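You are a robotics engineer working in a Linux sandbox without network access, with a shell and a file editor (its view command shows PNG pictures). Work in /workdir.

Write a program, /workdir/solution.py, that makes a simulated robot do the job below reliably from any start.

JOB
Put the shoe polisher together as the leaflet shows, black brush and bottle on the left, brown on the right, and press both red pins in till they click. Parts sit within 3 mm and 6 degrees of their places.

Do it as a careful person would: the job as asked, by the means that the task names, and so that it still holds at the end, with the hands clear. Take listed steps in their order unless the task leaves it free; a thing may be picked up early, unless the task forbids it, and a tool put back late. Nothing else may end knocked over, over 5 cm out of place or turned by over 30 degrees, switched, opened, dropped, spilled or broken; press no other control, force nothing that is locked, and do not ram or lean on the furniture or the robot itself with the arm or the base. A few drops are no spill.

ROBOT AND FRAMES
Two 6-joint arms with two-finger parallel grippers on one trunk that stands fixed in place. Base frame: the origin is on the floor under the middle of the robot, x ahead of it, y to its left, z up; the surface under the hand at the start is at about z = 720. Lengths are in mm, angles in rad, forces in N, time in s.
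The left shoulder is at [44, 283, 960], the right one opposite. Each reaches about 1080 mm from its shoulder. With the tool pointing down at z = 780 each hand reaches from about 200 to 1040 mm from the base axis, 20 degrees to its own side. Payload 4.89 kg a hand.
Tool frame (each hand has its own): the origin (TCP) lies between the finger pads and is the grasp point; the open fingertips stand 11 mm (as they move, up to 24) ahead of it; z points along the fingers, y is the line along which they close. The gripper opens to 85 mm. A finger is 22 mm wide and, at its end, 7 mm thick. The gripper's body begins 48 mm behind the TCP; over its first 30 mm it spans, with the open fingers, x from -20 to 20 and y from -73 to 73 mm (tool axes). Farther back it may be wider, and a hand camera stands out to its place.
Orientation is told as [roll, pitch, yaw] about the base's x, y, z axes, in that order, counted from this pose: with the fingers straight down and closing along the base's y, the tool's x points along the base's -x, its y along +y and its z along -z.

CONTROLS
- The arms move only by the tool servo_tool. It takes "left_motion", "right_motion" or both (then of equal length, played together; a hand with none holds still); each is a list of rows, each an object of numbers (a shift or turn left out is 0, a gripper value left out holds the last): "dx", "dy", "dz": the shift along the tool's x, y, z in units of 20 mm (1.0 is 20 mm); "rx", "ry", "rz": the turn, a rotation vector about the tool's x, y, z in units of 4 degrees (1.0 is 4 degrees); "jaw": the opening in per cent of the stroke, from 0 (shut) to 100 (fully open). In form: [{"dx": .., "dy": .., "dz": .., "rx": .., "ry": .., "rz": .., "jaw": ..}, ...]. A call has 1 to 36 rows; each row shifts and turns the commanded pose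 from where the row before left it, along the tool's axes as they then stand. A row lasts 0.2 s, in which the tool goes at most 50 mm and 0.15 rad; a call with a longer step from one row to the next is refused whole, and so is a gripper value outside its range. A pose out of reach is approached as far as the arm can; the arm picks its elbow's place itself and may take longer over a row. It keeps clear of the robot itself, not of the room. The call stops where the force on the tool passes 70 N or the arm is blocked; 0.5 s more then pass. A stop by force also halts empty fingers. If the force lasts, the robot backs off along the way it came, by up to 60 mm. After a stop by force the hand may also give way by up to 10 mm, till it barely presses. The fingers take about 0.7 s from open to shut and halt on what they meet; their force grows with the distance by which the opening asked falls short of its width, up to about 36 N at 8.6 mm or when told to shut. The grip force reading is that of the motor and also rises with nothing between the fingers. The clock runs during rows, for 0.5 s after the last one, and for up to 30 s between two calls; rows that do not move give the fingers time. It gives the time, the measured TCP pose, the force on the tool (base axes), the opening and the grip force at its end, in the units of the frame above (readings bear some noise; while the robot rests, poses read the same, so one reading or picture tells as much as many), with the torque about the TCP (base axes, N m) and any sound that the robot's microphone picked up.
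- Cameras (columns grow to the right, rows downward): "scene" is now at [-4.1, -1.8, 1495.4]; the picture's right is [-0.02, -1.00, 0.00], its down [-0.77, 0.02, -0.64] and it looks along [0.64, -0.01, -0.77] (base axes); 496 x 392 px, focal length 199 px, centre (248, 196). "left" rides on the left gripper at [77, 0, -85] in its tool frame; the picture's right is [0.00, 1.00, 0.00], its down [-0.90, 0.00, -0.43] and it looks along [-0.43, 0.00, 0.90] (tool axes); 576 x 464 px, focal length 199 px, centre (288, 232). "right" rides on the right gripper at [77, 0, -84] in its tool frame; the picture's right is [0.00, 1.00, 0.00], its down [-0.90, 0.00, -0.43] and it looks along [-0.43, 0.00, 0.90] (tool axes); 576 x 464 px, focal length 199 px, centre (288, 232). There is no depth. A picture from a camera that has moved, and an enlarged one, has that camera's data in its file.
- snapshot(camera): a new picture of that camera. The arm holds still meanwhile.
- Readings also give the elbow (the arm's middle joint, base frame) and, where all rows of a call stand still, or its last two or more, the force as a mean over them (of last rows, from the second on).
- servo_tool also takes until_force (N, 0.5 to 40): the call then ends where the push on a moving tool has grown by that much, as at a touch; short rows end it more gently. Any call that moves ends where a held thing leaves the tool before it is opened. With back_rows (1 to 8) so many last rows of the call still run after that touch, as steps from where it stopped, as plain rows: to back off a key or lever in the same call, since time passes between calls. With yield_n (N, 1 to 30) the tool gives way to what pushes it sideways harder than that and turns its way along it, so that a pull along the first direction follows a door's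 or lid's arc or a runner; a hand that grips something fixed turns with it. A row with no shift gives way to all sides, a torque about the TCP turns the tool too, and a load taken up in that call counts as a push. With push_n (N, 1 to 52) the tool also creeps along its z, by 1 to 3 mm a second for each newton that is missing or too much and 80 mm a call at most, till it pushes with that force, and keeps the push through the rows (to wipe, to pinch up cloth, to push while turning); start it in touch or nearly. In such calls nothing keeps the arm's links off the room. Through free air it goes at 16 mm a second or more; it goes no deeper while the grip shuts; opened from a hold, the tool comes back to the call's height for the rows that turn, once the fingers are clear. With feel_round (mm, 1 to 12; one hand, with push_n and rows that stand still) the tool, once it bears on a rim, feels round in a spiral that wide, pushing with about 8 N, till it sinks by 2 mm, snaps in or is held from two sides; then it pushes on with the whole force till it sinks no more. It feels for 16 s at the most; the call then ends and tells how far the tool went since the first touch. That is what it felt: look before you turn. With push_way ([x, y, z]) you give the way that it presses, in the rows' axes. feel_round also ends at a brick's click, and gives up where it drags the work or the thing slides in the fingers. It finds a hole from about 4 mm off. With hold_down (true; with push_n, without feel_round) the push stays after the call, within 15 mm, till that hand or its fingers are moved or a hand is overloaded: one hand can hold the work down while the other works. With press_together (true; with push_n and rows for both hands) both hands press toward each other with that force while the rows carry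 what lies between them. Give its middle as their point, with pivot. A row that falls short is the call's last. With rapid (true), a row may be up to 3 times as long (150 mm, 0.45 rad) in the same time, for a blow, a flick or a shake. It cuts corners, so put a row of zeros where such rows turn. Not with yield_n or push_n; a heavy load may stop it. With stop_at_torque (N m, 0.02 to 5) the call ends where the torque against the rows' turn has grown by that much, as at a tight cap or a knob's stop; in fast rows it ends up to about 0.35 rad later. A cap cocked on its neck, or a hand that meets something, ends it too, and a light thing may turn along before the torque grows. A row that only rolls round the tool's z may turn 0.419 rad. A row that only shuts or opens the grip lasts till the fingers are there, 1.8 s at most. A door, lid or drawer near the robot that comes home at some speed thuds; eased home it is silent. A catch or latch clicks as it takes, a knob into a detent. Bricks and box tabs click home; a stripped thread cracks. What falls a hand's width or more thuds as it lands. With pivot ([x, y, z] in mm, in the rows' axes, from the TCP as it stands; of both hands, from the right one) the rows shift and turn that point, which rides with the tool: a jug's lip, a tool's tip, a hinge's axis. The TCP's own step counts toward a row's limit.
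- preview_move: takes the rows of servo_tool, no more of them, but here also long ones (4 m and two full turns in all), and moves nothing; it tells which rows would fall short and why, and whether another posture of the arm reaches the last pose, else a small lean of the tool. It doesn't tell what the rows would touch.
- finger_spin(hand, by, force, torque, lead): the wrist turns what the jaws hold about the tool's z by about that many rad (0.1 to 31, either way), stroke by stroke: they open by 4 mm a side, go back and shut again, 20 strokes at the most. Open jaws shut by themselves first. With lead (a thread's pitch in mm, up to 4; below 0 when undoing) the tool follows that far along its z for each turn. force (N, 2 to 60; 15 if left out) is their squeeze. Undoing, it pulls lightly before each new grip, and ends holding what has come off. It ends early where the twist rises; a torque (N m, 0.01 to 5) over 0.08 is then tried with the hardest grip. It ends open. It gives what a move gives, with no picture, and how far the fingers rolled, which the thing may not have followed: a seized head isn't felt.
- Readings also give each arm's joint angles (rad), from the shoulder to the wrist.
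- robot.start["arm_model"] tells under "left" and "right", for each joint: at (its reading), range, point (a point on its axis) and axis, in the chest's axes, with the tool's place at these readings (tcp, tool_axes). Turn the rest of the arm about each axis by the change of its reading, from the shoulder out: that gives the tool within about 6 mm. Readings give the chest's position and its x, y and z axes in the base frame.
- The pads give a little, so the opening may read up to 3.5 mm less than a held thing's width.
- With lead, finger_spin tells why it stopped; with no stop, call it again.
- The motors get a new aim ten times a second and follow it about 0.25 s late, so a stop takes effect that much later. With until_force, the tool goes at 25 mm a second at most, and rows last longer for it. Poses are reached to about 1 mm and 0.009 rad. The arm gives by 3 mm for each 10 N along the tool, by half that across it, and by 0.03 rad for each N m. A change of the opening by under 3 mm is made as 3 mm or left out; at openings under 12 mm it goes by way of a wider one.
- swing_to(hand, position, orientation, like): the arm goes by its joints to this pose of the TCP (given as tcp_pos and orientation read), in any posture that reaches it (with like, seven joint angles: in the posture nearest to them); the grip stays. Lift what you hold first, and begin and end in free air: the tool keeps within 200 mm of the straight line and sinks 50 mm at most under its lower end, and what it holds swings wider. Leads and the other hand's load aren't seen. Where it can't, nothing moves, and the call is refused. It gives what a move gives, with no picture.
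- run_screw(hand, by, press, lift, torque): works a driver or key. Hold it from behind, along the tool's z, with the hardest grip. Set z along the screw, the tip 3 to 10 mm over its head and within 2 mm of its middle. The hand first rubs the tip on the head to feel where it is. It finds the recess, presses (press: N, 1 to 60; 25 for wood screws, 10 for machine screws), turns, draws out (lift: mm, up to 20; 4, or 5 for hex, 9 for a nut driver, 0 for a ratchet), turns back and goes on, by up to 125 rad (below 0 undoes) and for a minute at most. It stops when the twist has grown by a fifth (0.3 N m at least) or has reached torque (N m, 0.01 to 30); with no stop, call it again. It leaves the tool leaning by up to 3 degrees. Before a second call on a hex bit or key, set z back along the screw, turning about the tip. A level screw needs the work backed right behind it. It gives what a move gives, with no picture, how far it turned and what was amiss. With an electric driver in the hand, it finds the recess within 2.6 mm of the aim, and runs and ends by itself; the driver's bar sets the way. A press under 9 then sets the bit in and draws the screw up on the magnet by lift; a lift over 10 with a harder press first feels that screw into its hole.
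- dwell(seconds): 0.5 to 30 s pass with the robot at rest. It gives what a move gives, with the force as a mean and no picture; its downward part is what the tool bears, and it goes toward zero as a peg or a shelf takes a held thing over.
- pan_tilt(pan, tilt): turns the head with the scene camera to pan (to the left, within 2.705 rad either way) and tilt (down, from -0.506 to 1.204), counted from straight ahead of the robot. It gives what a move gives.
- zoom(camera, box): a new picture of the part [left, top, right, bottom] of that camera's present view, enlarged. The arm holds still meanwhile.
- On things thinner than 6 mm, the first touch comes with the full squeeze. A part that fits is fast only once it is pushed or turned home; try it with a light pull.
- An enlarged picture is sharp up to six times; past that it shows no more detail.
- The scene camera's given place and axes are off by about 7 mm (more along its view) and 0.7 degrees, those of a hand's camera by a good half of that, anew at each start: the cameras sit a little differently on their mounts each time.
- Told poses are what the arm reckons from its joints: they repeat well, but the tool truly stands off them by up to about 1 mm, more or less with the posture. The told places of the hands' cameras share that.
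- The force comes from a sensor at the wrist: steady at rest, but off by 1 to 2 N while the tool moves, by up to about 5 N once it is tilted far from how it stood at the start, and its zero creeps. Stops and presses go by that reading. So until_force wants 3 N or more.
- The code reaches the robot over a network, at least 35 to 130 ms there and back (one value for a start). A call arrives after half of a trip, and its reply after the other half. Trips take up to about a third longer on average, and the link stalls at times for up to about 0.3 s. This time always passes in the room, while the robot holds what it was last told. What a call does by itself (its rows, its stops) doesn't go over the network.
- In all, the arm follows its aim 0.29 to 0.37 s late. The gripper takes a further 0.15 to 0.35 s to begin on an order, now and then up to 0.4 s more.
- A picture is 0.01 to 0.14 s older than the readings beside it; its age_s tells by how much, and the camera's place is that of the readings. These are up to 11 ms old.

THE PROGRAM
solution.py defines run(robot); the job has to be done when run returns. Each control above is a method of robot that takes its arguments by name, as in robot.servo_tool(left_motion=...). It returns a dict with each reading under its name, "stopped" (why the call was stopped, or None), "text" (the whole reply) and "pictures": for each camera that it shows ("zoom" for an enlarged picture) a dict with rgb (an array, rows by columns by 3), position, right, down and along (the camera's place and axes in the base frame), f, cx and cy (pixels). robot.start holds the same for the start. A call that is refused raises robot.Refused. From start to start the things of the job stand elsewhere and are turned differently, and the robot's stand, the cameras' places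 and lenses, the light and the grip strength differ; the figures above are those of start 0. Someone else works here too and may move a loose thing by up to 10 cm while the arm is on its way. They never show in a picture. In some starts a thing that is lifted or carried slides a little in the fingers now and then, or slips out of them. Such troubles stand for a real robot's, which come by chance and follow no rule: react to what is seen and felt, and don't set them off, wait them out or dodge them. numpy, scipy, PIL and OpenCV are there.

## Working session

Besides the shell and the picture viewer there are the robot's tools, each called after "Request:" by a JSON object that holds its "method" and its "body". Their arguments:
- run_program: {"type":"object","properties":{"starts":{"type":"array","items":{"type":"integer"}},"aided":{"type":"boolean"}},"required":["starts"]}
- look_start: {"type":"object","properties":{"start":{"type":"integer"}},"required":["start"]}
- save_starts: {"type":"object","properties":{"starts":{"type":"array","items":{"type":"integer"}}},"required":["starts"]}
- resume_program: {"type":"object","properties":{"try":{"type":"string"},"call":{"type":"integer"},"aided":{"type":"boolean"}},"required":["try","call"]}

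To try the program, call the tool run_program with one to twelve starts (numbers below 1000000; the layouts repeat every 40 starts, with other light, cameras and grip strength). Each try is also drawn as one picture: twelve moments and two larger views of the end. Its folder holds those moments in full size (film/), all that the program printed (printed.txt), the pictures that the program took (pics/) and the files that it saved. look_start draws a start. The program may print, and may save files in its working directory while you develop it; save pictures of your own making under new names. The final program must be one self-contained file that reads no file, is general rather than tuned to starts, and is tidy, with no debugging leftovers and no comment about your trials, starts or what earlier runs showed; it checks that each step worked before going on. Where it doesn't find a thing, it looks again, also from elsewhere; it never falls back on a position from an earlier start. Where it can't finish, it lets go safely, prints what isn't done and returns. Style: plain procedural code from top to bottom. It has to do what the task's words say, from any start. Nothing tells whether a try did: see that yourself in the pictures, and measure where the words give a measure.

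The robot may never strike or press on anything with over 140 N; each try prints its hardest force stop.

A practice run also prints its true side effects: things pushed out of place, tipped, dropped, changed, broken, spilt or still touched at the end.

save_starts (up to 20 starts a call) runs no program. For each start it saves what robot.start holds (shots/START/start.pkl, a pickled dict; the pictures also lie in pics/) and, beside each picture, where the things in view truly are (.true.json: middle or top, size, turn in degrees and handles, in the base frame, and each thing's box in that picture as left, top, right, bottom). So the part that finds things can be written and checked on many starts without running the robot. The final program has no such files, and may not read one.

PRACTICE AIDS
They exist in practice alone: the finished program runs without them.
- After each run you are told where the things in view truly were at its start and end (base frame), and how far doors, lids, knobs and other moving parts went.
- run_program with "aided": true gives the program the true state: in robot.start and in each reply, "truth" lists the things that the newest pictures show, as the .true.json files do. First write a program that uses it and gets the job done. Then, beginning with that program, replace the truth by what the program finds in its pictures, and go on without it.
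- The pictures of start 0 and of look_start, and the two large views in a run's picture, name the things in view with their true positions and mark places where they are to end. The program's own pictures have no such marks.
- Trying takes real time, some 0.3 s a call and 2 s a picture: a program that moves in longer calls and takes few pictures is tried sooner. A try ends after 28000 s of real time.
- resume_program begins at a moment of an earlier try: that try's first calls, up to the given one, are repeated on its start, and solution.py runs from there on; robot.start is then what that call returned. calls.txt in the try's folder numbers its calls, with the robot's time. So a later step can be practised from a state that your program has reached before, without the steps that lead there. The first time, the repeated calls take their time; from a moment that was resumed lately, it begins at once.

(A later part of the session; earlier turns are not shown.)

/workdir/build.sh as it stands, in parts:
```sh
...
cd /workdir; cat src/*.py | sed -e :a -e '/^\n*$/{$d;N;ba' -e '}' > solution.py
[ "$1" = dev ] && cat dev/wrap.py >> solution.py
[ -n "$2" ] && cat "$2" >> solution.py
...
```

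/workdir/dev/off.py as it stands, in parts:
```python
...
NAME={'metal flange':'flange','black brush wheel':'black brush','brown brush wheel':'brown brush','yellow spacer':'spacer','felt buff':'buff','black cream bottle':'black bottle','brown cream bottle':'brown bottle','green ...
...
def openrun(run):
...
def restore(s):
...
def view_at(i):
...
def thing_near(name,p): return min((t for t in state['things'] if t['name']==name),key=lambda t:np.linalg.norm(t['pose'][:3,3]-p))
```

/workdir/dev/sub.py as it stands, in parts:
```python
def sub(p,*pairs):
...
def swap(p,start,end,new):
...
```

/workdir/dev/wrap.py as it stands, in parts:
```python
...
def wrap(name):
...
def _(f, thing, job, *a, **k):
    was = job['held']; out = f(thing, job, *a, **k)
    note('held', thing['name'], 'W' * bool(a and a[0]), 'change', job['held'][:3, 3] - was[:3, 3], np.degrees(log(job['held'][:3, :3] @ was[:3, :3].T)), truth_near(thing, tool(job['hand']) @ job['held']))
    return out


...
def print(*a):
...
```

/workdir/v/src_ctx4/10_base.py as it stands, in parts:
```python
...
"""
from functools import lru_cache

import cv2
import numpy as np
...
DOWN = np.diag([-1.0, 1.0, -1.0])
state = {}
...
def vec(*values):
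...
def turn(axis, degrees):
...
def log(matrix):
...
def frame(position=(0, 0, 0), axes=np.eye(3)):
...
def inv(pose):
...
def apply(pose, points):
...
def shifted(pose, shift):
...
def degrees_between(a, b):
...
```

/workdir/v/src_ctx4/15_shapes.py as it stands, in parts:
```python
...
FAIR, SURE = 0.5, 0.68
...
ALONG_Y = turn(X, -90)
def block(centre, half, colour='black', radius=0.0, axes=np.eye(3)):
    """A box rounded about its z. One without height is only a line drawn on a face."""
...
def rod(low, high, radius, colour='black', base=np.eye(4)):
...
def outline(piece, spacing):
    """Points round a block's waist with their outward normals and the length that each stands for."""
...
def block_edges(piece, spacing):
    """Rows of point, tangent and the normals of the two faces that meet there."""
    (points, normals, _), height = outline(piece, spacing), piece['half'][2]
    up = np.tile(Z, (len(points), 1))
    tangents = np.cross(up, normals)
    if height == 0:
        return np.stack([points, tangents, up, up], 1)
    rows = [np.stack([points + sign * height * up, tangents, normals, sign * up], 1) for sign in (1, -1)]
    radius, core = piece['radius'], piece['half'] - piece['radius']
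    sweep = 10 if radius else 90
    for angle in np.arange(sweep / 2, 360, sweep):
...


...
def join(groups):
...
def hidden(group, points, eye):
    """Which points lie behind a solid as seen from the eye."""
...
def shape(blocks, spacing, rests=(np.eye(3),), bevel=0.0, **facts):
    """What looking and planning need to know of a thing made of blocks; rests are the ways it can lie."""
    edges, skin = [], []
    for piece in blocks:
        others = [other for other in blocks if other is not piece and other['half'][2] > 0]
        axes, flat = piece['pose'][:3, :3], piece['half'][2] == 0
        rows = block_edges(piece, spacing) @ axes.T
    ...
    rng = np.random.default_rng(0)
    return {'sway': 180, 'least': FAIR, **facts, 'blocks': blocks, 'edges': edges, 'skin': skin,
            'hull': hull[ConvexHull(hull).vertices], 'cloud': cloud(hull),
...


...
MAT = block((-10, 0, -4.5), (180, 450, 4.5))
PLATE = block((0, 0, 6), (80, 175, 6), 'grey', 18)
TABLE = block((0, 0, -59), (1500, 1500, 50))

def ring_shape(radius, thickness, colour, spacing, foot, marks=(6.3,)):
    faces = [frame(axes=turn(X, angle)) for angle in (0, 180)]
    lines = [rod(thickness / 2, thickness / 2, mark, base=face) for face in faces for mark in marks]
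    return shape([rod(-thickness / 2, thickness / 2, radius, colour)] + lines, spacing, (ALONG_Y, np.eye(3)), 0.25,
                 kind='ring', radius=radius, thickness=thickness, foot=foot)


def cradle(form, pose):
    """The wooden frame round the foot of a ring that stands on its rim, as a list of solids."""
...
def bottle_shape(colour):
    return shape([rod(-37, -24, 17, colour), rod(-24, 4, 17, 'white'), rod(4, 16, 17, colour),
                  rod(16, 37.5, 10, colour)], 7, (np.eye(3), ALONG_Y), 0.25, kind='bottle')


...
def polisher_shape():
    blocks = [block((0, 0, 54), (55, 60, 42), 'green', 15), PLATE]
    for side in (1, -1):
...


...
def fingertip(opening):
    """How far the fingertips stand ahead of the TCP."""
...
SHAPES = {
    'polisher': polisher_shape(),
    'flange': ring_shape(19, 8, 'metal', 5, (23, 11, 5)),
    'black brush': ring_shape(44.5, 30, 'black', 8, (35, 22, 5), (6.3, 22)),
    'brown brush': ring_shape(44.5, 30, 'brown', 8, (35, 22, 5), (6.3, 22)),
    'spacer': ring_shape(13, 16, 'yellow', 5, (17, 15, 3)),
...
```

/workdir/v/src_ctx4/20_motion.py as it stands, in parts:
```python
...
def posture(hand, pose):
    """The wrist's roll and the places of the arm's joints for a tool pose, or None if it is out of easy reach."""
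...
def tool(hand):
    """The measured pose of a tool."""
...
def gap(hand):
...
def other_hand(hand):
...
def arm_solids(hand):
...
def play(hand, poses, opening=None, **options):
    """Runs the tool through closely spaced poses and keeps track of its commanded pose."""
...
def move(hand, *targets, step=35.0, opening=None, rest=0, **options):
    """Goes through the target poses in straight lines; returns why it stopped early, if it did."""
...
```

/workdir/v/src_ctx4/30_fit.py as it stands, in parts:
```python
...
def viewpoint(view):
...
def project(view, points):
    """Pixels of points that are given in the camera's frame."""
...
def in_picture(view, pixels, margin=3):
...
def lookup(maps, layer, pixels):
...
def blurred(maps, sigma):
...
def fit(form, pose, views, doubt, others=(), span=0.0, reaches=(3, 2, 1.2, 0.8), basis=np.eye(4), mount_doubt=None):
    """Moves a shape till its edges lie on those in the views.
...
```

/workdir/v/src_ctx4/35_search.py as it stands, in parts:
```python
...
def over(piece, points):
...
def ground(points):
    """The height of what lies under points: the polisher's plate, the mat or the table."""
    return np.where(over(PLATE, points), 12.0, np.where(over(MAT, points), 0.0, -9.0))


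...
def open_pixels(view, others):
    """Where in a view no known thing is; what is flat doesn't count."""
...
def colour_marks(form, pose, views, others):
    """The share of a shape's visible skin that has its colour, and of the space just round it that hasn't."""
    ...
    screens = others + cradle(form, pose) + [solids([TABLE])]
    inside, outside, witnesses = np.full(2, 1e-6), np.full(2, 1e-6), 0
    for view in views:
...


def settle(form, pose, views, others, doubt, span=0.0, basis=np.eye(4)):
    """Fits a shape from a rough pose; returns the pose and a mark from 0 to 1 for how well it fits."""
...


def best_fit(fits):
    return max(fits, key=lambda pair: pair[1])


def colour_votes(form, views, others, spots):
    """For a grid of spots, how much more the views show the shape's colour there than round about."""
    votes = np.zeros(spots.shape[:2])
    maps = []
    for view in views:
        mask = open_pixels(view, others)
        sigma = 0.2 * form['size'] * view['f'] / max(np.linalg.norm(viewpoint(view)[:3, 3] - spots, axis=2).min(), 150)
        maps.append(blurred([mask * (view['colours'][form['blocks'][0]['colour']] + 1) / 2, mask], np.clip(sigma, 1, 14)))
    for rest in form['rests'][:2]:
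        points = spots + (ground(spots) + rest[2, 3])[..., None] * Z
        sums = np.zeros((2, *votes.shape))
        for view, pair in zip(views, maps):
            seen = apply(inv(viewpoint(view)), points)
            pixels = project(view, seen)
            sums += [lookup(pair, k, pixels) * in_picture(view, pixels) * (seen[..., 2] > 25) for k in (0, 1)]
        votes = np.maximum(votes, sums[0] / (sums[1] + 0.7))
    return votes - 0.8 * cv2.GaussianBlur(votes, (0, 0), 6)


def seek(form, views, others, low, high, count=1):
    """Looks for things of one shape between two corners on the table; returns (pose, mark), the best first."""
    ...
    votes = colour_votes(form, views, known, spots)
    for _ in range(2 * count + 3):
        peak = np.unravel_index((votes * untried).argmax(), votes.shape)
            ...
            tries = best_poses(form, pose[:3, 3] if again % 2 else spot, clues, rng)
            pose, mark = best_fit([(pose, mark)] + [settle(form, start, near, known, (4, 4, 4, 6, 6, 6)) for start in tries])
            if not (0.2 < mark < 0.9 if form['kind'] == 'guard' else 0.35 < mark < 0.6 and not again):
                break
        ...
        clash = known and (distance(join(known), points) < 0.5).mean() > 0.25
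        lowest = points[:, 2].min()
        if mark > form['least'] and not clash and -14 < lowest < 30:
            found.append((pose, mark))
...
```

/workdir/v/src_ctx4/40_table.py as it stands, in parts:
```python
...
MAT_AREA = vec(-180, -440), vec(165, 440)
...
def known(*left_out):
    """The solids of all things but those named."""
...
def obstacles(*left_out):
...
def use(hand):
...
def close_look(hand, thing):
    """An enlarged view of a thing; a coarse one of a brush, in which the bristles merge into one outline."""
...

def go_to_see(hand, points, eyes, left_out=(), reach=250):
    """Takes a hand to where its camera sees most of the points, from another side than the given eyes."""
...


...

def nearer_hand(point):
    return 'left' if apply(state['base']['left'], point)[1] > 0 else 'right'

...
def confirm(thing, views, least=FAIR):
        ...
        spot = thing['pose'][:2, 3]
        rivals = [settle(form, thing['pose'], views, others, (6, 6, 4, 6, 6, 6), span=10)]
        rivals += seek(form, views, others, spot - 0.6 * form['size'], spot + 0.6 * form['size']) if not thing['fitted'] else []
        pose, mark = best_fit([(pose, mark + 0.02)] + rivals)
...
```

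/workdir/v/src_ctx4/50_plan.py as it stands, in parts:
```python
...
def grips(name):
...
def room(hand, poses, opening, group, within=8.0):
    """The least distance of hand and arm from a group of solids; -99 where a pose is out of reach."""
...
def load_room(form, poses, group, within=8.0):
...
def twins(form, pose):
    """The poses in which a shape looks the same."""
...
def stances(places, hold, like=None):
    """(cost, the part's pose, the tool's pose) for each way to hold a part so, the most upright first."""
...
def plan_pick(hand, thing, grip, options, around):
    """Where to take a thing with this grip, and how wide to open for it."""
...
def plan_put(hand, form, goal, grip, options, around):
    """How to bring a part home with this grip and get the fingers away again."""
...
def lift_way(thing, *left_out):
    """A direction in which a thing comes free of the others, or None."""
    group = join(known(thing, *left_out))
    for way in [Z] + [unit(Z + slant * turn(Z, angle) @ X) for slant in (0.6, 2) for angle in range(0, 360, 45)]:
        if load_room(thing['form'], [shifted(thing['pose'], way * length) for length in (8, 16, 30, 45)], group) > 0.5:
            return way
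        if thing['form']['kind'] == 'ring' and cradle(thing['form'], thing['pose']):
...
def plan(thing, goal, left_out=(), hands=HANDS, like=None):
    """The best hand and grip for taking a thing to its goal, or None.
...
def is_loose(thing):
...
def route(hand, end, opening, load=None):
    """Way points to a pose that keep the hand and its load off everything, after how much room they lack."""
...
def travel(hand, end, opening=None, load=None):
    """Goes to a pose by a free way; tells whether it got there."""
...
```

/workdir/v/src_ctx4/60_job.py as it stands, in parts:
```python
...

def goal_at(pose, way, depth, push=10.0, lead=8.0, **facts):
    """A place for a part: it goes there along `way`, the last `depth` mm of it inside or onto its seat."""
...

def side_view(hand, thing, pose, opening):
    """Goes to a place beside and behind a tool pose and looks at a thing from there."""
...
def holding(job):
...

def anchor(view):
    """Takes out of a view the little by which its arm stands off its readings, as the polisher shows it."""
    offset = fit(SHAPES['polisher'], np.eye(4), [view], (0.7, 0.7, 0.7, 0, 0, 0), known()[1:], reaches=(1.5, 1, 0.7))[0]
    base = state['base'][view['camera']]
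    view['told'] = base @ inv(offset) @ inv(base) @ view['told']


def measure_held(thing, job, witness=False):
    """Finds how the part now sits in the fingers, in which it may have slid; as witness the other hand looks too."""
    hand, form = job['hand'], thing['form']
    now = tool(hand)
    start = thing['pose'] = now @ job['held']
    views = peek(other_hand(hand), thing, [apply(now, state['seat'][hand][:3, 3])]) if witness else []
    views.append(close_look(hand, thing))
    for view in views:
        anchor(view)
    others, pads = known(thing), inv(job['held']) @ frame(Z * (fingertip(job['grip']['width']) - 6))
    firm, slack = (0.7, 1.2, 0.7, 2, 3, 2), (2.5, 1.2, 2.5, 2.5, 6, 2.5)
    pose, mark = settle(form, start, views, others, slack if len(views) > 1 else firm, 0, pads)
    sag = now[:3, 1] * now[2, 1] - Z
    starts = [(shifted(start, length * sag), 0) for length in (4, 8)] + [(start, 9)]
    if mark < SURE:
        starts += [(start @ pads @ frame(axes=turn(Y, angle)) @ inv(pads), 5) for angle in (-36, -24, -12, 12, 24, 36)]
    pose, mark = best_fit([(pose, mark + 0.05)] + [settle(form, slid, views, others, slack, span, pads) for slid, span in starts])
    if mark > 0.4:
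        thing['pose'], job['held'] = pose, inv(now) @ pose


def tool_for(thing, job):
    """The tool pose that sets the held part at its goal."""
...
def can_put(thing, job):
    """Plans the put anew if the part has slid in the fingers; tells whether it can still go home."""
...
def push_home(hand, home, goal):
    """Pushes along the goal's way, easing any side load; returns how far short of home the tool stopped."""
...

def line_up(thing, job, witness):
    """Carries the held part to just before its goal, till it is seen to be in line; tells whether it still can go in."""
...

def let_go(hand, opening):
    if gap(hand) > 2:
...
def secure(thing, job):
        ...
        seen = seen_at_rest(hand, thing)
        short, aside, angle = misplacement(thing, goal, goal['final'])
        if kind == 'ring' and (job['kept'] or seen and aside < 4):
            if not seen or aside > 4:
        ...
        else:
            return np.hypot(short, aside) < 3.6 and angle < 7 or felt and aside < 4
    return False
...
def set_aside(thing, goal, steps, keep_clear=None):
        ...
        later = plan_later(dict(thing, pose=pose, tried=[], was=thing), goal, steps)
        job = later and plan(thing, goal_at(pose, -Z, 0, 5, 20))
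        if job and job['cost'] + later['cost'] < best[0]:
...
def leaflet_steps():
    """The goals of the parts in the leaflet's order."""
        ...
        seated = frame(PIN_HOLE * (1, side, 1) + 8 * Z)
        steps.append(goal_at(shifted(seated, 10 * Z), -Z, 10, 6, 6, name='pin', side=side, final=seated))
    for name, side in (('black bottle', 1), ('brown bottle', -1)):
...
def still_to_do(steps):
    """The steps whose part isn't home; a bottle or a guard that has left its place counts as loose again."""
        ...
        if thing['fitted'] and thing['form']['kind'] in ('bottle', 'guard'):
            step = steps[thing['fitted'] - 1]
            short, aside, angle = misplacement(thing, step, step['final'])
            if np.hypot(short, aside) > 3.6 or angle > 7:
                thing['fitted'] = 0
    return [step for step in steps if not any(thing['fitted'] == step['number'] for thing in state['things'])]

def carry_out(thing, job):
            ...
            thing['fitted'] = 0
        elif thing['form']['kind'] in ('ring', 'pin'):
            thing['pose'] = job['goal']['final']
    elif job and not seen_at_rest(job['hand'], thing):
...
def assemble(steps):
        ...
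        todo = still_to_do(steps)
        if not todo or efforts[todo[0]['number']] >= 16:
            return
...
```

View /workdir/v/a.png

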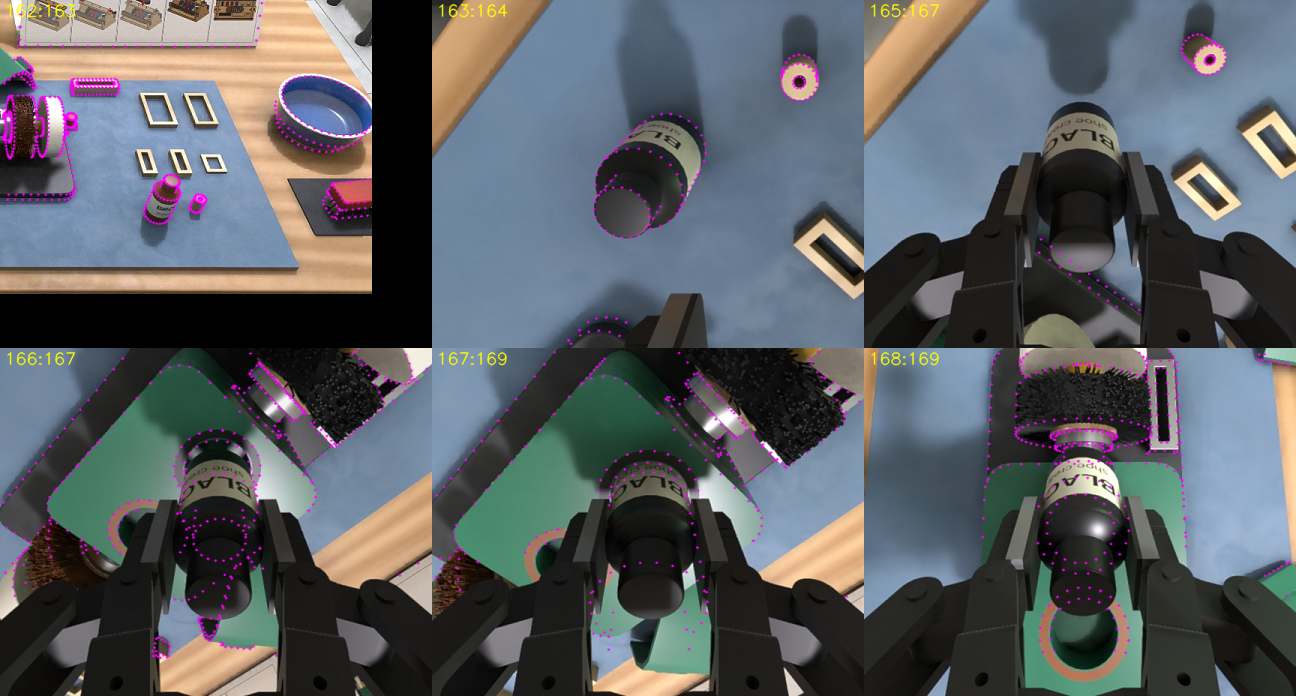

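```bash
cd /workdir && export OMP_NUM_THREADS=1 && cat > v/t.py <<'E'
exec(open('/workdir/dev/off.py').read())
openrun('018_start6'); restore(RUN['pics'][170]['state'])
hand='right'; thing=thing_near('black bottle',(0,29,140)); points=apply(thing['pose'], thing['form']['few edges'][:, 0])
spot, arm = points.mean(0), arm_solids(other_hand(hand)); print(tool('left')[:3],tool('right')[:3],arm['centre'][-7:])
around=join([obstacles(), arm]); reach=250
for bearing in range(0, 360, 30):
    for dip in (22, 42, 65):
        eye = spot - reach * turn(Z, bearing) @ turn(Y, dip) @ X
        axes = turn(Z, bearing) @ turn(Y, dip - 60) @ DOWN
        pose = frame(eye - axes @ state['seat'][hand][:3, 3], axes)
        if posture(hand, pose): print(bearing,dip,pose[:3,3],round(room(hand, [pose], 85, around, 45)),round(route(hand, pose, 85)[0]),hidden(join(known(thing)+[arm]), points, eye).mean().round(2))
E
timeout 500 python3 v/t.py
```

```text
[[  0.     1.    -0.01   0.15]
 [  0.96  -0.     0.29  26.21]
 [  0.29  -0.01  -0.96 160.25]] [[  -1.     -0.     -0.   -248.5 ]
 [  -0.      1.     -0.   -530.05]
 [   0.     -0.     -1.    371.4 ]] [[   1.44  -44.48  391.69]
 [ -81.77    8.44  408.31]
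 [  -9.85  121.51  408.3 ]
 [ -89.13  171.94  436.13]
 [-168.41  222.38  463.95]
 [-247.7   272.81  491.78]
 [-326.98  323.25  519.61]]
0 22 [-118.26   28.81  218.88] 13 0 0.48
0 42 [-85.57  28.81 254.91] -41 -47 0.61
0 65 [-35.49  28.81 279.63] -47 -47 0.64
30 22 [-102.11  -30.36  218.88] 14 0 0.52
30 42 [-73.8  -14.02 254.91] -40 -43 0.68
30 65 [-30.43  11.02 279.63] -46 -55 1.0
60 22 [-58.54 -73.54 218.88] 19 0 0.2
60 42 [-42.2  -45.23 254.91] -37 -36 0.35
60 65 [-17.16  -1.86 279.63] -42 -51 1.0
90 22 [  0.78 -89.14 218.88] 10 0 0.0
90 42 [  0.78 -56.45 254.91] -50 -50 0.37
90 65 [  0.78  -6.37 279.63] -47 -53 0.88
120 22 [ 59.96 -72.99 218.88] 18 -3 0.23
120 42 [ 43.61 -44.68 254.91] -38 -41 0.39
120 65 [ 18.57  -1.31 279.63] -42 -45 0.97
150 22 [103.13 -29.42 218.88] 45 -3 0.51
150 42 [ 74.82 -13.07 254.91] -6 -38 0.67
150 65 [ 31.45  11.97 279.63] -38 -54 1.0
180 42 [ 86.05  29.9  254.91] 12 -65 0.6
180 65 [ 35.97  29.9  279.63] -32 -46 0.65
240 42 [ 42.67 103.94 254.91] -21 -70 0.11
240 65 [ 17.63  60.58 279.63] -25 -38 0.14
270 22 [ -0.31 147.86 218.88] -67 -73 0.0
270 42 [ -0.31 115.17 254.91] -50 -70 0.0
270 65 [ -0.31  65.09 279.63] -50 -53 0.91
300 22 [-59.48 131.71 218.88] -66 -72 0.09
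300 42 [-43.14 103.4  254.91] -64 -63 0.13
300 65 [-18.1   60.03 279.63] -32 -54 0.14
330 22 [-102.66   88.14  218.88] -26 -25 0.28
330 42 [-74.35  71.79 254.91] -33 -47 0.3
330 65 [-30.98  46.75 279.63] -30 -53 0.25
```

```bash
cd /workdir && export OMP_NUM_THREADS=1 && cat > v/e.py <<'E'
import sys; sys.path.insert(0,'/workdir/dev')
from sub import *
sub('src/15_shapes.py',
("""    (points, normals, _), height = outline(piece, spacing), piece['half'][2]
""","""    height = piece['half'][2]
    points, normals, _ = outline(piece, spacing if height else spacing / 2)
"""),
("""def ring_shape(radius, thickness, colour, spacing, foot, marks=(6.3,)):
    faces = [frame(axes=turn(X, angle)) for angle in (0, 180)]
    lines = [rod(thickness / 2, thickness / 2, mark, base=face) for face in faces for mark in marks]
    return shape([rod(-thickness / 2, thickness / 2, radius, colour)] + lines, spacing, (ALONG_Y, np.eye(3)), 0.25,
                 kind='ring', radius=radius, thickness=thickness, foot=foot)
""","""def ring_shape(radius, thickness, colour, spacing, foot, hub=0):
    half, faces = thickness / 2, [frame(axes=turn(X, angle)) for angle in (0, 180)]
    blocks = [rod(-half, half, radius, colour)] + [rod(-half - 0.2, half + 0.2, hub, 'wood')] * (hub > 0)
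    blocks += [rod(half, half, circle, base=face) for face in faces for circle in (6.3, hub) if circle]
    return shape(blocks, spacing, (ALONG_Y, np.eye(3)), 0.25, kind='ring', radius=radius, thickness=thickness, foot=foot)
"""),
("(35, 22, 5), (6.3, 22)),\n    'brown","(35, 22, 5), 22),\n    'brown"),
("(35, 22, 5), (6.3, 22)),\n    'spacer","(35, 22, 5), 22),\n    'spacer"),
("0.25, kind='bottle')","0.25, kind='bottle', telltale=2)"),
("""    \"\"\"What looking and planning need to know of a thing made of blocks; rests are the ways it can lie.\"\"\"""",
"""    \"\"\"What looking and planning need to know of a thing made of blocks; rests are the ways it can lie.

    It is told by the colours of its first `telltale` blocks, may stand turned by `sway` degrees either way,
    and counts as found from the mark `least` on.
    \"\"\""""),
("{'sway': 180, 'least': FAIR,","{'telltale': 1, 'sway': 180, 'least': FAIR,"))
swap('src/35_search.py','def settle(','def best_fit','''def settle(form, pose, views, others, doubt, span=0.0, basis=np.eye(4), wide=False):
    """Fits a shape from a rough pose, if wide from a very rough one; returns the pose and a mark from 0 to 1."""
    screens, reach = others + cradle(form, pose), np.clip(form['size'] / 12, 2, 4)
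    if wide:
        pose = fit(form, pose, views, 3 * np.asarray(doubt), screens, span, form['size'] / vec(5, 5, 7, 7, 10, 14), basis)[0]
    pose, support, _ = fit(form, pose, views, doubt, screens, span * (not wide), (reach, reach, 0.7 * reach, 1.2, 0.9), basis)
    inside, outside = colour_marks(form, pose, views, others)
    return pose, float(np.sqrt(support * inside * outside))


''')
swap('src/35_search.py','def colour_votes(','def seek(','''def colour_votes(form, views, others, spots):
    """For a grid of spots, how much more the views show the shape's colours there than round about."""
    votes, maps = np.zeros(spots.shape[:2]), []
    for view in views:
        mask = open_pixels(view, others)
        sigma = 0.2 * form['size'] * view['f'] / max(np.linalg.norm(viewpoint(view)[:3, 3] - spots, axis=2).min(), 150)
        shades = [mask * (view['colours'][piece['colour']] + 1) / 2 for piece in form['blocks'][:form['telltale']]]
        maps.append(blurred([mask] + shades, np.clip(sigma, 1, 14)))
    for rest in form['rests'][:2]:
        points = spots + (ground(spots) + rest[2, 3])[..., None] * Z
        sums = np.zeros((1 + form['telltale'], *votes.shape))
        for view, layers in zip(views, maps):
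            seen = apply(inv(viewpoint(view)), points)
            pixels = project(view, seen)
            sums += [lookup(layers, k, pixels) * in_picture(view, pixels) * (seen[..., 2] > 25) for k in range(len(layers))]
        votes = np.maximum(votes, form['telltale'] * sums[1:].min(0) / (sums[0] + 0.7))
    return votes - 0.8 * cv2.GaussianBlur(votes, (0, 0), 6)


''')
sub('src/35_search.py',("for _ in range(2 * count + 3):","for _ in range(2 * count + 5):"),
("""            pose, mark = best_fit([(pose, mark)] + [settle(form, start, near, known, (4, 4, 4, 6, 6, 6)) for start in tries])
""","""            pose, mark = best_fit([(pose, mark)] + [settle(form, start, near, known, (4, 4, 4, 6, 6, 6), wide=wide)
                                                    for start in tries for wide in (False, True)])
"""))
sub('src/40_table.py',("""        rivals = [settle(form, thing['pose'], views, others, (6, 6, 4, 6, 6, 6), span=10)]
""","""        rivals = [settle(form, thing['pose'], views, others, (5, 5, 4, 6, 6, 6), span, wide=wide)
                  for span, wide in ((10, False), (0, True))]
"""))
swap('src/40_table.py','def go_to_see(','def nearer_hand','''def go_to_see(hand, points, eyes, left_out=(), reach=250, face=0 * Z):
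    """Takes a hand to where its camera sees most of the points, from another side than the given eyes.

    It would rather not look edge-on at a surface with the normal `face`.
    """
    spot, arm = points.mean(0), arm_solids(other_hand(hand))
    screens, around = join(known(*left_out) + [arm]), join([obstacles(), arm])
    choices = []
    for farther, bearing, dip in product((0, 100), range(0, 360, 30), (12, 25, 42, 65)):
        sight, axes = turn(Z, bearing) @ turn(Y, dip) @ X, turn(Z, bearing) @ turn(Y, dip - 60) @ DOWN
        eye = spot - (reach + farther) * sight
        pose = frame(eye - axes @ state['seat'][hand][:3, 3], axes)
        if posture(hand, pose):
            angles = [degrees_between(sight, other - spot) for other in eyes]
            gain = min([60] + angles + [180 - angle for angle in angles]) / 100 + 0.6 * min(abs(face @ sight), 0.7)
            effort = np.linalg.norm(pose[:3, 3] - tool(hand)[:3, 3]) / 4000 + np.linalg.norm(axes - tool(hand)[:3, :3]) / 30
            choices.append((hidden(screens, points, eye).mean() - gain + effort + farther / 800 + 0.1 * (dip < 20), pose))
    for _, pose in sorted(choices, key=lambda choice: choice[0]):
        if room(hand, [pose], 85, around, 45) > 40 and route(hand, pose, 85)[0] > -3:
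            return travel(hand, pose, opening=85)
    return False


def peek(hand, thing, eyes):
    """One more close view of a thing, as a list; a pin's thin shank counts as much as its head."""
    points = apply(thing['pose'], thing['form']['few edges'][:, 0])
    if thing['name'] == 'pin':
        points = np.vstack([points, apply(thing['pose'], np.linspace(-12 * Z, -34 * Z, len(points)))])
    face = thing['pose'][:3, 2] * (thing['form']['kind'] == 'ring' and not thing['fitted'])
    return [close_look(hand, thing)] if go_to_see(hand, points, eyes, [thing], face=face) else []


''')
sub('src/10_base.py',("from functools import lru_cache\n","from functools import lru_cache\nfrom itertools import product\n"))
E
python3 v/e.py; cat > dev/t_held.py <<'E'
exec(open('/workdir/dev/off.py').read())
np.set_printoptions(precision=1)
kinds=sys.argv[1].split(',')
for run in sys.argv[2:]:
    openrun(run); M=RUN['end']['M']
    for i,p in enumerate(RUN['pics']):
        if 'measure_held<bring' not in p['tag']: continue
        restore(p['state']); hand=p['hand']; now=tool(hand)
        thing=min(state['things'],key=lambda t:np.linalg.norm(t['pose'][:3,3]-apply(now,Z*30))+99*(not is_loose(t)))
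        if not any(k in thing['name'] for k in kinds): continue
        form=thing['form']; v=view_at(i); others=known(thing); start=thing['pose']
        def err(pose):
            c=apply(pose,-10*Z*(thing['name']=='pin'))
            t=min((vec(*t['centre'])-M for t in p['truth'] if NAME.get(t['name'])==thing['name']),key=lambda t:np.linalg.norm(t-c))
            return (t-c)@now[:3,:3]
        pads=inv(thing['pose'])@now@frame(Z*(fingertip(gap(hand))-6))
        firm, slack = (0.7, 1.2, 0.7, 2, 3, 2), (2.5, 1.2, 2.5, 2.5, 6, 2.5)
        pose,mark=settle(form,start,[v],others,firm,0,pads)
        out=f"{run[-2:]} {i:3d} {thing['name']:12s} prior {err(start)} firm {err(pose)} {mark:.2f} cm {np.array(colour_marks(form,pose,[v],others))*10}"
        starts=[(shifted(start,-l*Z),0) for l in (4,8)]+[(start,9)]+[(start @ pads @ frame(axes=turn(Y, a)) @ inv(pads), 5) for a in (-36, -24, -12, 12, 24, 36)]
        pose,mark=best_fit([settle(form,s,[v],others,slack,sp,pads) for s,sp in starts])
        out+=f" alt {err(pose)} {np.degrees(np.linalg.norm(log(pose[:3,:3].T@start[:3,:3]))):.0f}d {mark:.2f} cm {np.array(colour_marks(form,pose,[v],others))*10}"
        print(out.replace('  ',' '))
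E
timeout 550 python3 dev/t_held.py brush,bottle 018_start{0,1,3,4,6,7,8,12}
```

```text
t0 52 black brush prior [ 0.1 -0.2 -0.3] firm [ 0.4 -0.1 -0.4] 0.64 cm [7.7 9.8] alt [ 0.2 0.1 -0.5] 5d 0.71 cm [8.4 9.8]
t0 61 brown brush prior [ 0.5 0.3 -0.7] firm [ 1.1 -0.9 -0.8] 0.78 cm [ 9.3 10. ] alt [ 1.8 0.1 -3. ] 7d 0.82 cm [10. 10.]
t0 166 black bottle prior [-0.5 -0.  1. ] firm [-0.6 -0.4 0.8] 0.70 cm [8.2 7.3] alt [ 4.9 -0.7 2.1] 30d 0.78 cm [10.  9.5]
t0 212 black bottle prior [-425.1 -20. -146.4] firm [-425.1 -20. -146.4] 0.00 cm [0. 0.] alt [-448.1 -18.1 -173.5] 38d 0.10 cm [ 0.4 10. ]
t1 52 black brush prior [ 0.3 0.3 -0.2] firm [ 0.6 0.6 -0.5] 0.67 cm [9.2 7.1] alt [ 2.2 -0.1 -8. ] 2d 0.67 cm [9.9 7.1]
t1 61 brown brush prior [ 0.2 0.5 -0.3] firm [ 0.2 0.3 -0.6] 0.78 cm [ 9.1 10. ] alt [ 2.6  0.1 -10.2] 4d 0.85 cm [ 9.9 10. ]
t3 84 black brush prior [ 0.7 -0.5 -0.5] firm [ 0.7 -0.4 -0.7] 0.69 cm [9.6 7.4] alt [ 1.4 -1.1 -3.3] 6d 0.71 cm [10.  7.8]
t3 102 brown brush prior [ 0.2 -1.6 -0.6] firm [ 0.5 -2.2 -0.7] 0.71 cm [ 7.6 10. ] alt [ 3.9 -0.6 -9.7] 5d 0.79 cm [ 9.9 10. ]
t4 70 black brush prior [ 0.5 -0.1 -0.7] firm [ 0.9 -0.4 -0.7] 0.68 cm [9.9 7.5] alt [ 1.9 -0.4 -5.9] 2d 0.69 cm [10.  7.3]
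t4 79 brown brush prior [-0.2 1.1 -0. ] firm [-0.2 0.6 -0.1] 0.70 cm [ 8.6 10. ] alt [ 2.3 0.8 -9.6] 3d 0.83 cm [ 9.9 10. ]
t4 176 black bottle prior [-0.4 0.1 1.4] firm [-0.5 0.1 1.3] 0.65 cm [8. 6.1] alt [6.8 0.3 2.9] 38d 0.80 cm [10.  8.6]
t4 179 black bottle prior [10.7 -0.5 -3.1] firm [10.9 -0.7 -3.1] 0.71 cm [10. 10.] alt [10.9 -0.4 -2.8] 1d 0.77 cm [10. 10.]
t6 52 black brush prior [0.3 0.1 0. ] firm [0.7 0.5 0. ] 0.76 cm [10.  8.1] alt [ 0.8 0.6 -0. ] 1d 0.74 cm [10.  8.1]
t6 61 brown brush prior [-0.2 0.7 -0.5] firm [ 0.5 1.2 -0.5] 0.69 cm [ 8.6 10. ] alt [ 3.3 0.2 -6.1] 4d 0.74 cm [10. 10.]
t6 165 black bottle prior [-0.8 0.  0.8] firm [-0.6 0.2 0.9] 0.68 cm [8.1 7. ] alt [2.2 0.4 1.4] 20d 0.73 cm [8.9 8.9]
t6 167 black bottle prior [0.7 0. 0.1] firm [ 0.9 -0.4 -0.3] 0.42 cm [7.5 2.6] alt [ 2.5 -0.6 1.9] 37d 0.69 cm [ 9.1 10. ]
t6 179 black bottle prior [-0.6 -0.1 0.5] firm [-0.5 -0.3 0.5] 0.66 cm [7.9 6.6] alt [ 5.9 -0.  1.4] 34d 0.73 cm [10.  8.2]
t6 191 black bottle prior [-0.1 -0.4 -0.6] firm [ 0.3 -0.3 -0.4] 0.81 cm [7.8 9.9] alt [ 0.5 -0.3 -0.6] 0d 0.81 cm [8.2 9.9]
t6 193 black bottle prior [0.4 0.1 0.2] firm [ 0.2 -0.4 -0. ] 0.45 cm [7.3 3.2] alt [ 2.8 -0.1 1.8] 33d 0.74 cm [ 9.1 10. ]
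t6 205 black bottle prior [ 0.4 -0.5 0.6] firm [ 0.2 -0.4 0.1] 0.74 cm [8.4 7.8] alt [ 6. -0.2 2.3] 35d 0.78 cm [10.  8.5]
t6 207 black bottle prior [-0.  0.7 0.4] firm [-0.2 0.3 -0.1] 0.44 cm [7.1 3.3] alt [0.4 0.4 1.2] 35d 0.68 cm [ 8.5 10. ]
t6 213 black bottle prior [ 1.1 1.7 -0.2] firm [ 0.8 0.7 -0.5] 0.45 cm [8.4 2.8] alt [ 1.8 1. -0. ] 18d 0.72 cm [ 8.7 10. ]
t6 221 brown bottle prior [-0.1 2.2 -0.1] firm [ 0.1 0.7 -0.2] 0.76 cm [ 6.8 10. ] alt [ 0.4 0.7 -0.5] 0d 0.77 cm [ 6.8 10. ]
t6 223 brown bottle prior [-0.4 0.8 -0.9] firm [-0.4 0.1 -0.6] 0.79 cm [ 6.9 10. ] alt [-0.6 0.1 -0.3] 1d 0.78 cm [ 6.8 10. ]
t7 61 black brush prior [ 0.3 0.1 -0.1] firm [ 0.5 0.4 -0.2] 0.72 cm [9.8 8.1] alt [ 1.8 0.1 -3.3] 2d 0.71 cm [10.  8.3]
t7 71 brown brush prior [ 0.4 0. -0.3] firm [ 1. -0.3 -0.1] 0.73 cm [ 8.9 10. ] alt [ 2.8 -0.2 -6.5] 3d 0.77 cm [ 9.4 10. ]
t7 162 black bottle prior [-0.3 0.  0.6] firm [-0.3 0.1 0.6] 0.76 cm [8. 8.5] alt [ 1.  0.2 -1. ] 0d 0.76 cm [8.4 8.6]
t7 164 black bottle prior [-0.2 0.4 1.1] firm [-0.3 0.4 0.8] 0.83 cm [ 8. 10.] alt [-0.3 0.3 0.2] 1d 0.83 cm [ 7.4 10. ]
t7 172 brown bottle prior [-0.3 1.5 0.1] firm [0. 0.4 0.2] 0.76 cm [ 6.9 10. ] alt [ 0.9 0.4 -0.6] 1d 0.76 cm [ 7. 10.]
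t7 174 brown bottle prior [ 0.2 -0.5 0.3] firm [ 0.3 -0.7 0.2] 0.75 cm [ 6.2 10. ] alt [ 0.4 -0.7 0.1] 1d 0.75 cm [ 6.3 10. ]
t8 68 black brush prior [ 0.4 -1.1 -0.7] firm [ 1.2 -1. -0.8] 0.79 cm [9.9 8.7] alt [ 1.5 -0.9 -1.1] 2d 0.81 cm [10.  8.7]
t8 77 brown brush prior [ 0.5 -0.6 -0.1] firm [ 0.7 -0.6 -0.4] 0.66 cm [ 8.2 10. ] alt [ 3.2 -0.4 -9.7] 3d 0.74 cm [ 9.9 10. ]
t8 179 black bottle prior [-0.2 -0.8 0.2] firm [ 0.2 -0.8 0.1] 0.69 cm [7.8 6.8] alt [ 2.7 -0.8 0.5] 20d 0.72 cm [9.1 8.7]
t8 181 black bottle prior [0.6 0.4 0.3] firm [ 0.4 -0.8 -0.3] 0.84 cm [ 8.3 10. ] alt [ 0.3 -1. -0.7] 2d 0.85 cm [ 8.1 10. ]
t8 189 brown bottle prior [ 0.8 -0.5 0.2] firm [ 1.  0.2 -0.2] 0.79 cm [ 7.4 10. ] alt [ 1.6 0.2 -0.9] 0d 0.80 cm [ 7.4 10. ]
t8 191 brown bottle prior [ 0.2 0.8 -0.2] firm [ 0.3 -0.3 -0.1] 0.72 cm [ 6. 10.] alt [ 0.7 -0.4 -0.4] 0d 0.71 cm [ 6. 10.]
12 52 black brush prior [ 0. -0.3 -0.3] firm [ 0.6 -0.6 -0.5] 0.69 cm [9.6 8.3] alt [ 2.9 -0.2 -3.5] 3d 0.76 cm [10. 8.]
12 61 brown brush prior [-0.5 -1. -0.9] firm [-0.1 -1.9 -0.8] 0.71 cm [ 8.6 10. ] alt [ 1.8 -0.4 -8.4] 3d 0.81 cm [ 9.9 10. ]
12 137 brown bottle prior [-0.9 0.3 -0.3] firm [-0.9 -0.1 -0. ] 0.76 cm [ 6.7 10. ] alt [-1. -0.2 0.1] 0d 0.76 cm [ 6.7 10. ]
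12 158 black bottle prior [-0.4 -0.2 0.5] firm [0. 0.7 0.6] 0.76 cm [8.2 8. ] alt [0.3 0.7 0.2] 0d 0.76 cm [8.2 8. ]
12 160 black bottle prior [0.8 0.7 0.2] firm [0.4 0.5 0.1] 0.76 cm [7.7 9. ] alt [0.2 0.6 0.1] 1d 0.80 cm [ 7.6 10. ]
12 168 brown bottle prior [-0.6 0.5 1.1] firm [-0.8 -0.2 1. ] 0.73 cm [ 6.7 10. ] alt [-0.3 -0.3 0.5] 0d 0.77 cm [ 6.8 10. ]
12 170 brown bottle prior [-1. -0.2 0.2] firm [-1. -0.6 0.1] 0.78 cm [6.7 9.9] alt [-0.6 -0.7 -0.1] 1d 0.78 cm [6.8 9.9]
```

```bash
cd /workdir && export OMP_NUM_THREADS=1 && cat > v/e.py <<'E'
import sys; sys.path.insert(0,'/workdir/dev')
from sub import *
sub('src/35_search.py',
("inside, outside, witnesses = np.full(2, 1e-6), np.full(2, 1e-6), 0","inside, outside, witnesses = np.full(2, 1e-6), vec(0.24, 0.3), 0"),
('''    """The height of what lies under points: the polisher's plate, the mat or the table."""
    return np.where(over(PLATE, points), 12.0, np.where(over(MAT, points), 0.0, -9.0))''',
'''    """The height of what lies under points: the polisher, its plate, the mat or the table."""
    return np.select([over(piece, points) for piece in (BODY, PLATE, MAT)], (96.0, 12.0, 0.0), -9.0)'''),
("""        lowest = points[:, 2].min()
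        if mark > form['least'] and not clash and -14 < lowest < 30:""","""        if mark > form['least'] and not clash and -14 < points[:, 2].min() < 30 + ground(pose[:3, 3]) * (form['kind'] != 'polisher'):"""))
sub('src/15_shapes.py',("PLATE = block(","BODY = block((0, 0, 54), (55, 60, 42), 'green', 15)\nPLATE = block("),
("blocks = [block((0, 0, 54), (55, 60, 42), 'green', 15), PLATE]","blocks = [BODY, PLATE]"))
sub('src/50_plan.py',("""    group = join(known(thing, *left_out))
    for way""","""    group = join(known(thing, *left_out))
    if thing['form']['kind'] != 'ring' and load_room(thing['form'], [thing['pose']], group) < -6:
        return Z
    for way"""))
J='src/60_job.py'
swap(J,'def goal_at(','def side_view(','''def goal_at(pose, way, depth, push=10.0, **facts):
    """A place for a part: it goes there along `way`, the last `depth` mm of it inside or onto its seat."""
    return {'pose': pose, 'way': way, 'depth': depth, 'travel': depth + 16, 'push': push, 'final': pose, **facts}


def misplacement(thing, goal, pose):
    """How far a part falls short of a pose and how far aside it is, at its foot unless it is a ring, and its turn."""
    hull = thing['form']['hull']
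    foot = hull[hull[:, 2] < hull[:, 2].min() + 0.5].mean(0) * (thing['form']['kind'] != 'ring')
    miss = apply(pose, foot) - apply(thing['pose'], foot)
    short = miss @ goal['way']
    angle = degrees_between(thing['pose'][:3, 2], pose[:3, 2])
    if thing['name'] == 'guard':
        angle = np.degrees(np.linalg.norm(log(thing['pose'][:3, :3].T @ pose[:3, :3])))
    return short, np.linalg.norm(miss - short * goal['way']), angle


def stands_home(thing, goal):
    """Whether a pin, a bottle or a guard is seen upright and all the way down in its hole."""
    short, aside, angle = misplacement(thing, goal, goal['final'])
    return short < 3.2 and aside < 4.5 and angle < 8


''')
swap(J,'def anchor(','def tool_for(','''def anchor(view):
    """Takes out of a view the little by which the polisher in it stands off its place."""
    offset = fit(SHAPES['polisher'], np.eye(4), [view], (1, 1, 0.7, 0, 0, 0), known()[1:], reaches=(2.5, 1.5, 1, 0.7))[0]
    base = state['base'][view['camera']]
    view['told'] = base @ inv(offset) @ inv(base) @ view['told']


def measure_held(thing, job):
    """Finds, with the cameras of both hands, how the part now sits in the fingers, in which it may have slid."""
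    hand, form = job['hand'], thing['form']
    now = tool(hand)
    start = thing['pose'] = now @ job['held']
    views = peek(other_hand(hand), thing, [apply(now, state['seat'][hand][:3, 3])]) + [close_look(hand, thing)]
    for view in views:
        anchor(view)
    others, pads = known(thing), inv(job['held']) @ frame(Z * (fingertip(job['grip']['width']) - 6))
    firm, slack = (0.7, 1.2, 0.7, 2, 3, 2), (2.5, 1.2, 2.5, 2.5, 6, 2.5)
    pose, mark = settle(form, start, views, others, slack if len(views) > 1 else firm, 0, pads)
    if len(views) > 1:
        sag = now[:3, 1] * now[2, 1] - Z
        starts = [(shifted(start, length * sag), 0) for length in (4, 8)] + [(start, 9)]
        starts += [(start @ pads @ frame(axes=turn(Y, angle)) @ inv(pads), 5) for angle in (-36, -24, -12, 12, 24, 36)]
        pose, mark = best_fit([(pose, mark + 0.1)] + [settle(form, slid, views, others, slack, span, pads) for slid, span in starts])
    if mark > 0.4:
        thing['pose'], job['held'] = pose, inv(now) @ pose


''')
swap(J,'def line_up(','def let_go(','''def line_up(thing, job):
    """Carries the held part to just before its goal, till it is seen to be in line; tells whether it still can go in."""
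    hand, goal = job['hand'], job['goal']
    for again in range(5):
        if not holding(job) or not can_put(thing, job):
            return False
        home = tool_for(thing, job)
        ready = shifted(home, -goal['way'] * goal['travel'])
        miss = inv(ready) @ tool(hand)
        if again and np.linalg.norm(miss[:3, 3]) < 4 and np.linalg.norm(log(miss[:3, :3])) < 0.08:
            return not move(hand, ready, shifted(home, -goal['way'] * (goal['depth'] + 8)), rest=2) and holding(job)
        if np.linalg.norm(miss[:3, 3]) > 30 or np.linalg.norm(log(miss[:3, :3])) > 0.25:
            use(hand)
        travel(hand, ready, load=(thing, job['held']))
        if holding(job) and goal['depth']:
            measure_held(thing, job)
    return False


def bring_home(thing, job):
    """Carries the held part to its goal and pushes it in; tells whether it went in."""
    hand, goal, form = job['hand'], job['goal'], thing['form']
    way, rim = goal['way'], goal['depth'] - 6
    state['heard'] = ''
    for attempt in range(4):
        if not line_up(thing, job):
            return False
        home = tool_for(thing, job)
        job['short'] = push_home(hand, home, goal)
        if goal['depth'] and job['short'] > rim and holding(job):
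            here = state['aim'][hand]
            play(hand, [here] * 2, push_n=goal['push'], feel_round=2.5 if form['kind'] == 'pin' else 4 + attempt,
                 push_way=[float(v) for v in way @ here[:3, :3]])
            job['short'] = push_home(hand, home, goal)
        thing['pose'] = tool(hand) @ job['held']
        if not holding(job):
            return False
        if not goal['depth'] or form['kind'] == 'ring' and job['short'] < rim - 4:
            return True
        if form['kind'] != 'ring' and job['short'] < rim:
            measure_held(thing, job)
            short, aside, angle = misplacement(thing, goal, goal['pose'])
            if short < rim + 1 and aside < 4 and angle < 15:
                return True
        move(hand, shifted(state['aim'][hand], -way * (goal['travel'] - job['short'])), step=8)
    return False


''')
sub(J,("            return np.hypot(short, aside) < 3.6 and angle < 7 or felt and aside < 4","            return stands_home(thing, goal) or felt and aside < 4"),
("        short, aside, angle = misplacement(thing, goal, goal['final'])\n        if kind == 'ring' and (job","        short, aside, _ = misplacement(thing, goal, goal['final'])\n        if kind == 'ring' and (job"),
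("""            step = steps[thing['fitted'] - 1]
            short, aside, angle = misplacement(thing, step, step['final'])
            if np.hypot(short, aside) > 3.6 or angle > 7:
                thing['fitted'] = 0
""","""            thing['fitted'] *= stands_home(thing, steps[thing['fitted'] - 1])
"""),
("plan(thing, goal_at(pose, -Z, 0, 5, 20))","plan(thing, goal_at(shifted(pose, 4 * Z * (thing['name'] == 'pin')), -Z, 0, 5))"),
("-Z, 10, 6, 6, name='pin'","-Z, 10, 6, name='pin'"),
("efforts[todo[0]['number']] >= 16","efforts[todo[0]['number']] >= 24"),
("        elif thing['form']['kind'] in ('ring', 'pin'):\n            thing['pose']","        else:\n            thing['pose']"))
sub('dev/wrap.py',("'W' * bool(a and a[0]), ",""))
E
python3 v/e.py; cat > v/t.py <<'E'
exec(open('/workdir/dev/off.py').read())
openrun('018_start0'); 
for a,b in ((170,176),(179,192)):
    restore(RUN['pics'][b-1]['state']); V=[view_at(i) for i in range(a,b)]; t=time.time()
    print([(p[:3,3],m) for p,m in seek(SHAPES['black bottle'],V,known(),*MAT_AREA)],time.time()-t)
openrun('018_start4'); print([(i,p['tag']) for i,p in enumerate(RUN['pics']) if 183<=i<193])
restore(RUN['pics'][191]['state']); V=[view_at(i) for i in range(186,192)]
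print([(p[:3,3],m) for p,m in seek(SHAPES['black bottle'],V,known(),*MAT_AREA)])
E
timeout 500 python3 v/t.py; timeout 300 python3 dev/t_plan.py 018_start3:15
```

```text
[(array([-129.5 ,  247.55,   38.09]), 0.7682141161872968)] 0.8737163543701172
[(array([-129.14,  247.47,   37.61]), 0.7875958696935699)] 1.1276214122772217
[(183, 'head_views<keep_watch<assemble'), (184, 'head_views<keep_watch<assemble'), (185, 'head_views<keep_watch<assemble'), (186, 'look_round<search<assemble'), (187, 'look_round<search<assemble'), (188, 'look_round<search<assemble'), (189, 'head_views<search<assemble'), (190, 'head_views<search<assemble'), (191, 'head_views<search<assemble'), (192, 'head_views<keep_watch<assemble')]
[]
018_start3:15 x650:  LEFT ['pin', 'black bottle'] 284s
```

```bash
cd /workdir && export OMP_NUM_THREADS=1 && cat > v/e.py <<'E'
import sys; sys.path.insert(0,'/workdir/dev')
from sub import *
sub('src/35_search.py',
('''    """The height of what lies under points: the polisher, its plate, the mat or the table."""
    return np.select([over(piece, points) for piece in (BODY, PLATE, MAT)], (96.0, 12.0, 0.0), -9.0)''','''    """The height of what lies under points: the polisher's plate, the mat or the table."""
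    return np.where(over(PLATE, points), 12.0, np.where(over(MAT, points), 0.0, -9.0))'''),
(" + ground(pose[:3, 3]) * (form['kind'] != 'polisher'):",":"))
sub('src/15_shapes.py',("BODY = block((0, 0, 54), (55, 60, 42), 'green', 15)\n",""),
("blocks = [BODY, PLATE]","blocks = [block((0, 0, 54), (55, 60, 42), 'green', 15), PLATE]"))
E
python3 v/e.py; cat > v/t.py <<'E'
exec(open('/workdir/dev/off.py').read())
openrun('018_start3'); restore(RUN['plans'][15]); steps=leaflet_steps(); todo=still_to_do(steps)
pin=thing_near('pin',(-204,274,0)); around=obstacles(pin)
for g in grips('pin'):
    picks=stances(twins(pin['form'],pin['pose']),g['entry'])
    p=picks and plan_pick('left',pin,g,picks,around)
    if p:
        out=[]
        for yaw in (225,270,180,315):
          for dz in (4,8):
            goal=goal_at(shifted(frame((-170,330,0),turn(Z,yaw))@pin['form']['rests'][0],dz*Z),-Z,0,5)
            puts=stances(twins(pin['form'],goal['pose']),g['pose'])
            q=puts and plan_put('left',pin['form'],goal,g,puts,around); out.append(q and round(q['cost'],1))
        print(g['pose'][:3,2],g['pose'][:3,3],round(p['cost'],1),out)
E
timeout 500 python3 v/t.py
```

```text
[-0.71  0.    0.71] [ 10.48   0.   -20.38] 7.1 [None, None, None, None, None, np.float64(4.2), None, None]
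[-0.71  0.    0.71] [  9.07   0.   -18.97] 6.8 [None, None, None, None, None, None, None, None]
[-0.71  0.    0.71] [ 10.48   0.   -20.38] 1.0 [None, None, None, None, None, np.float64(4.1), None, None]
[-0.71  0.    0.71] [  9.07   0.   -18.97] 1.4 [None, None, None, None, None, None, None, None]
```

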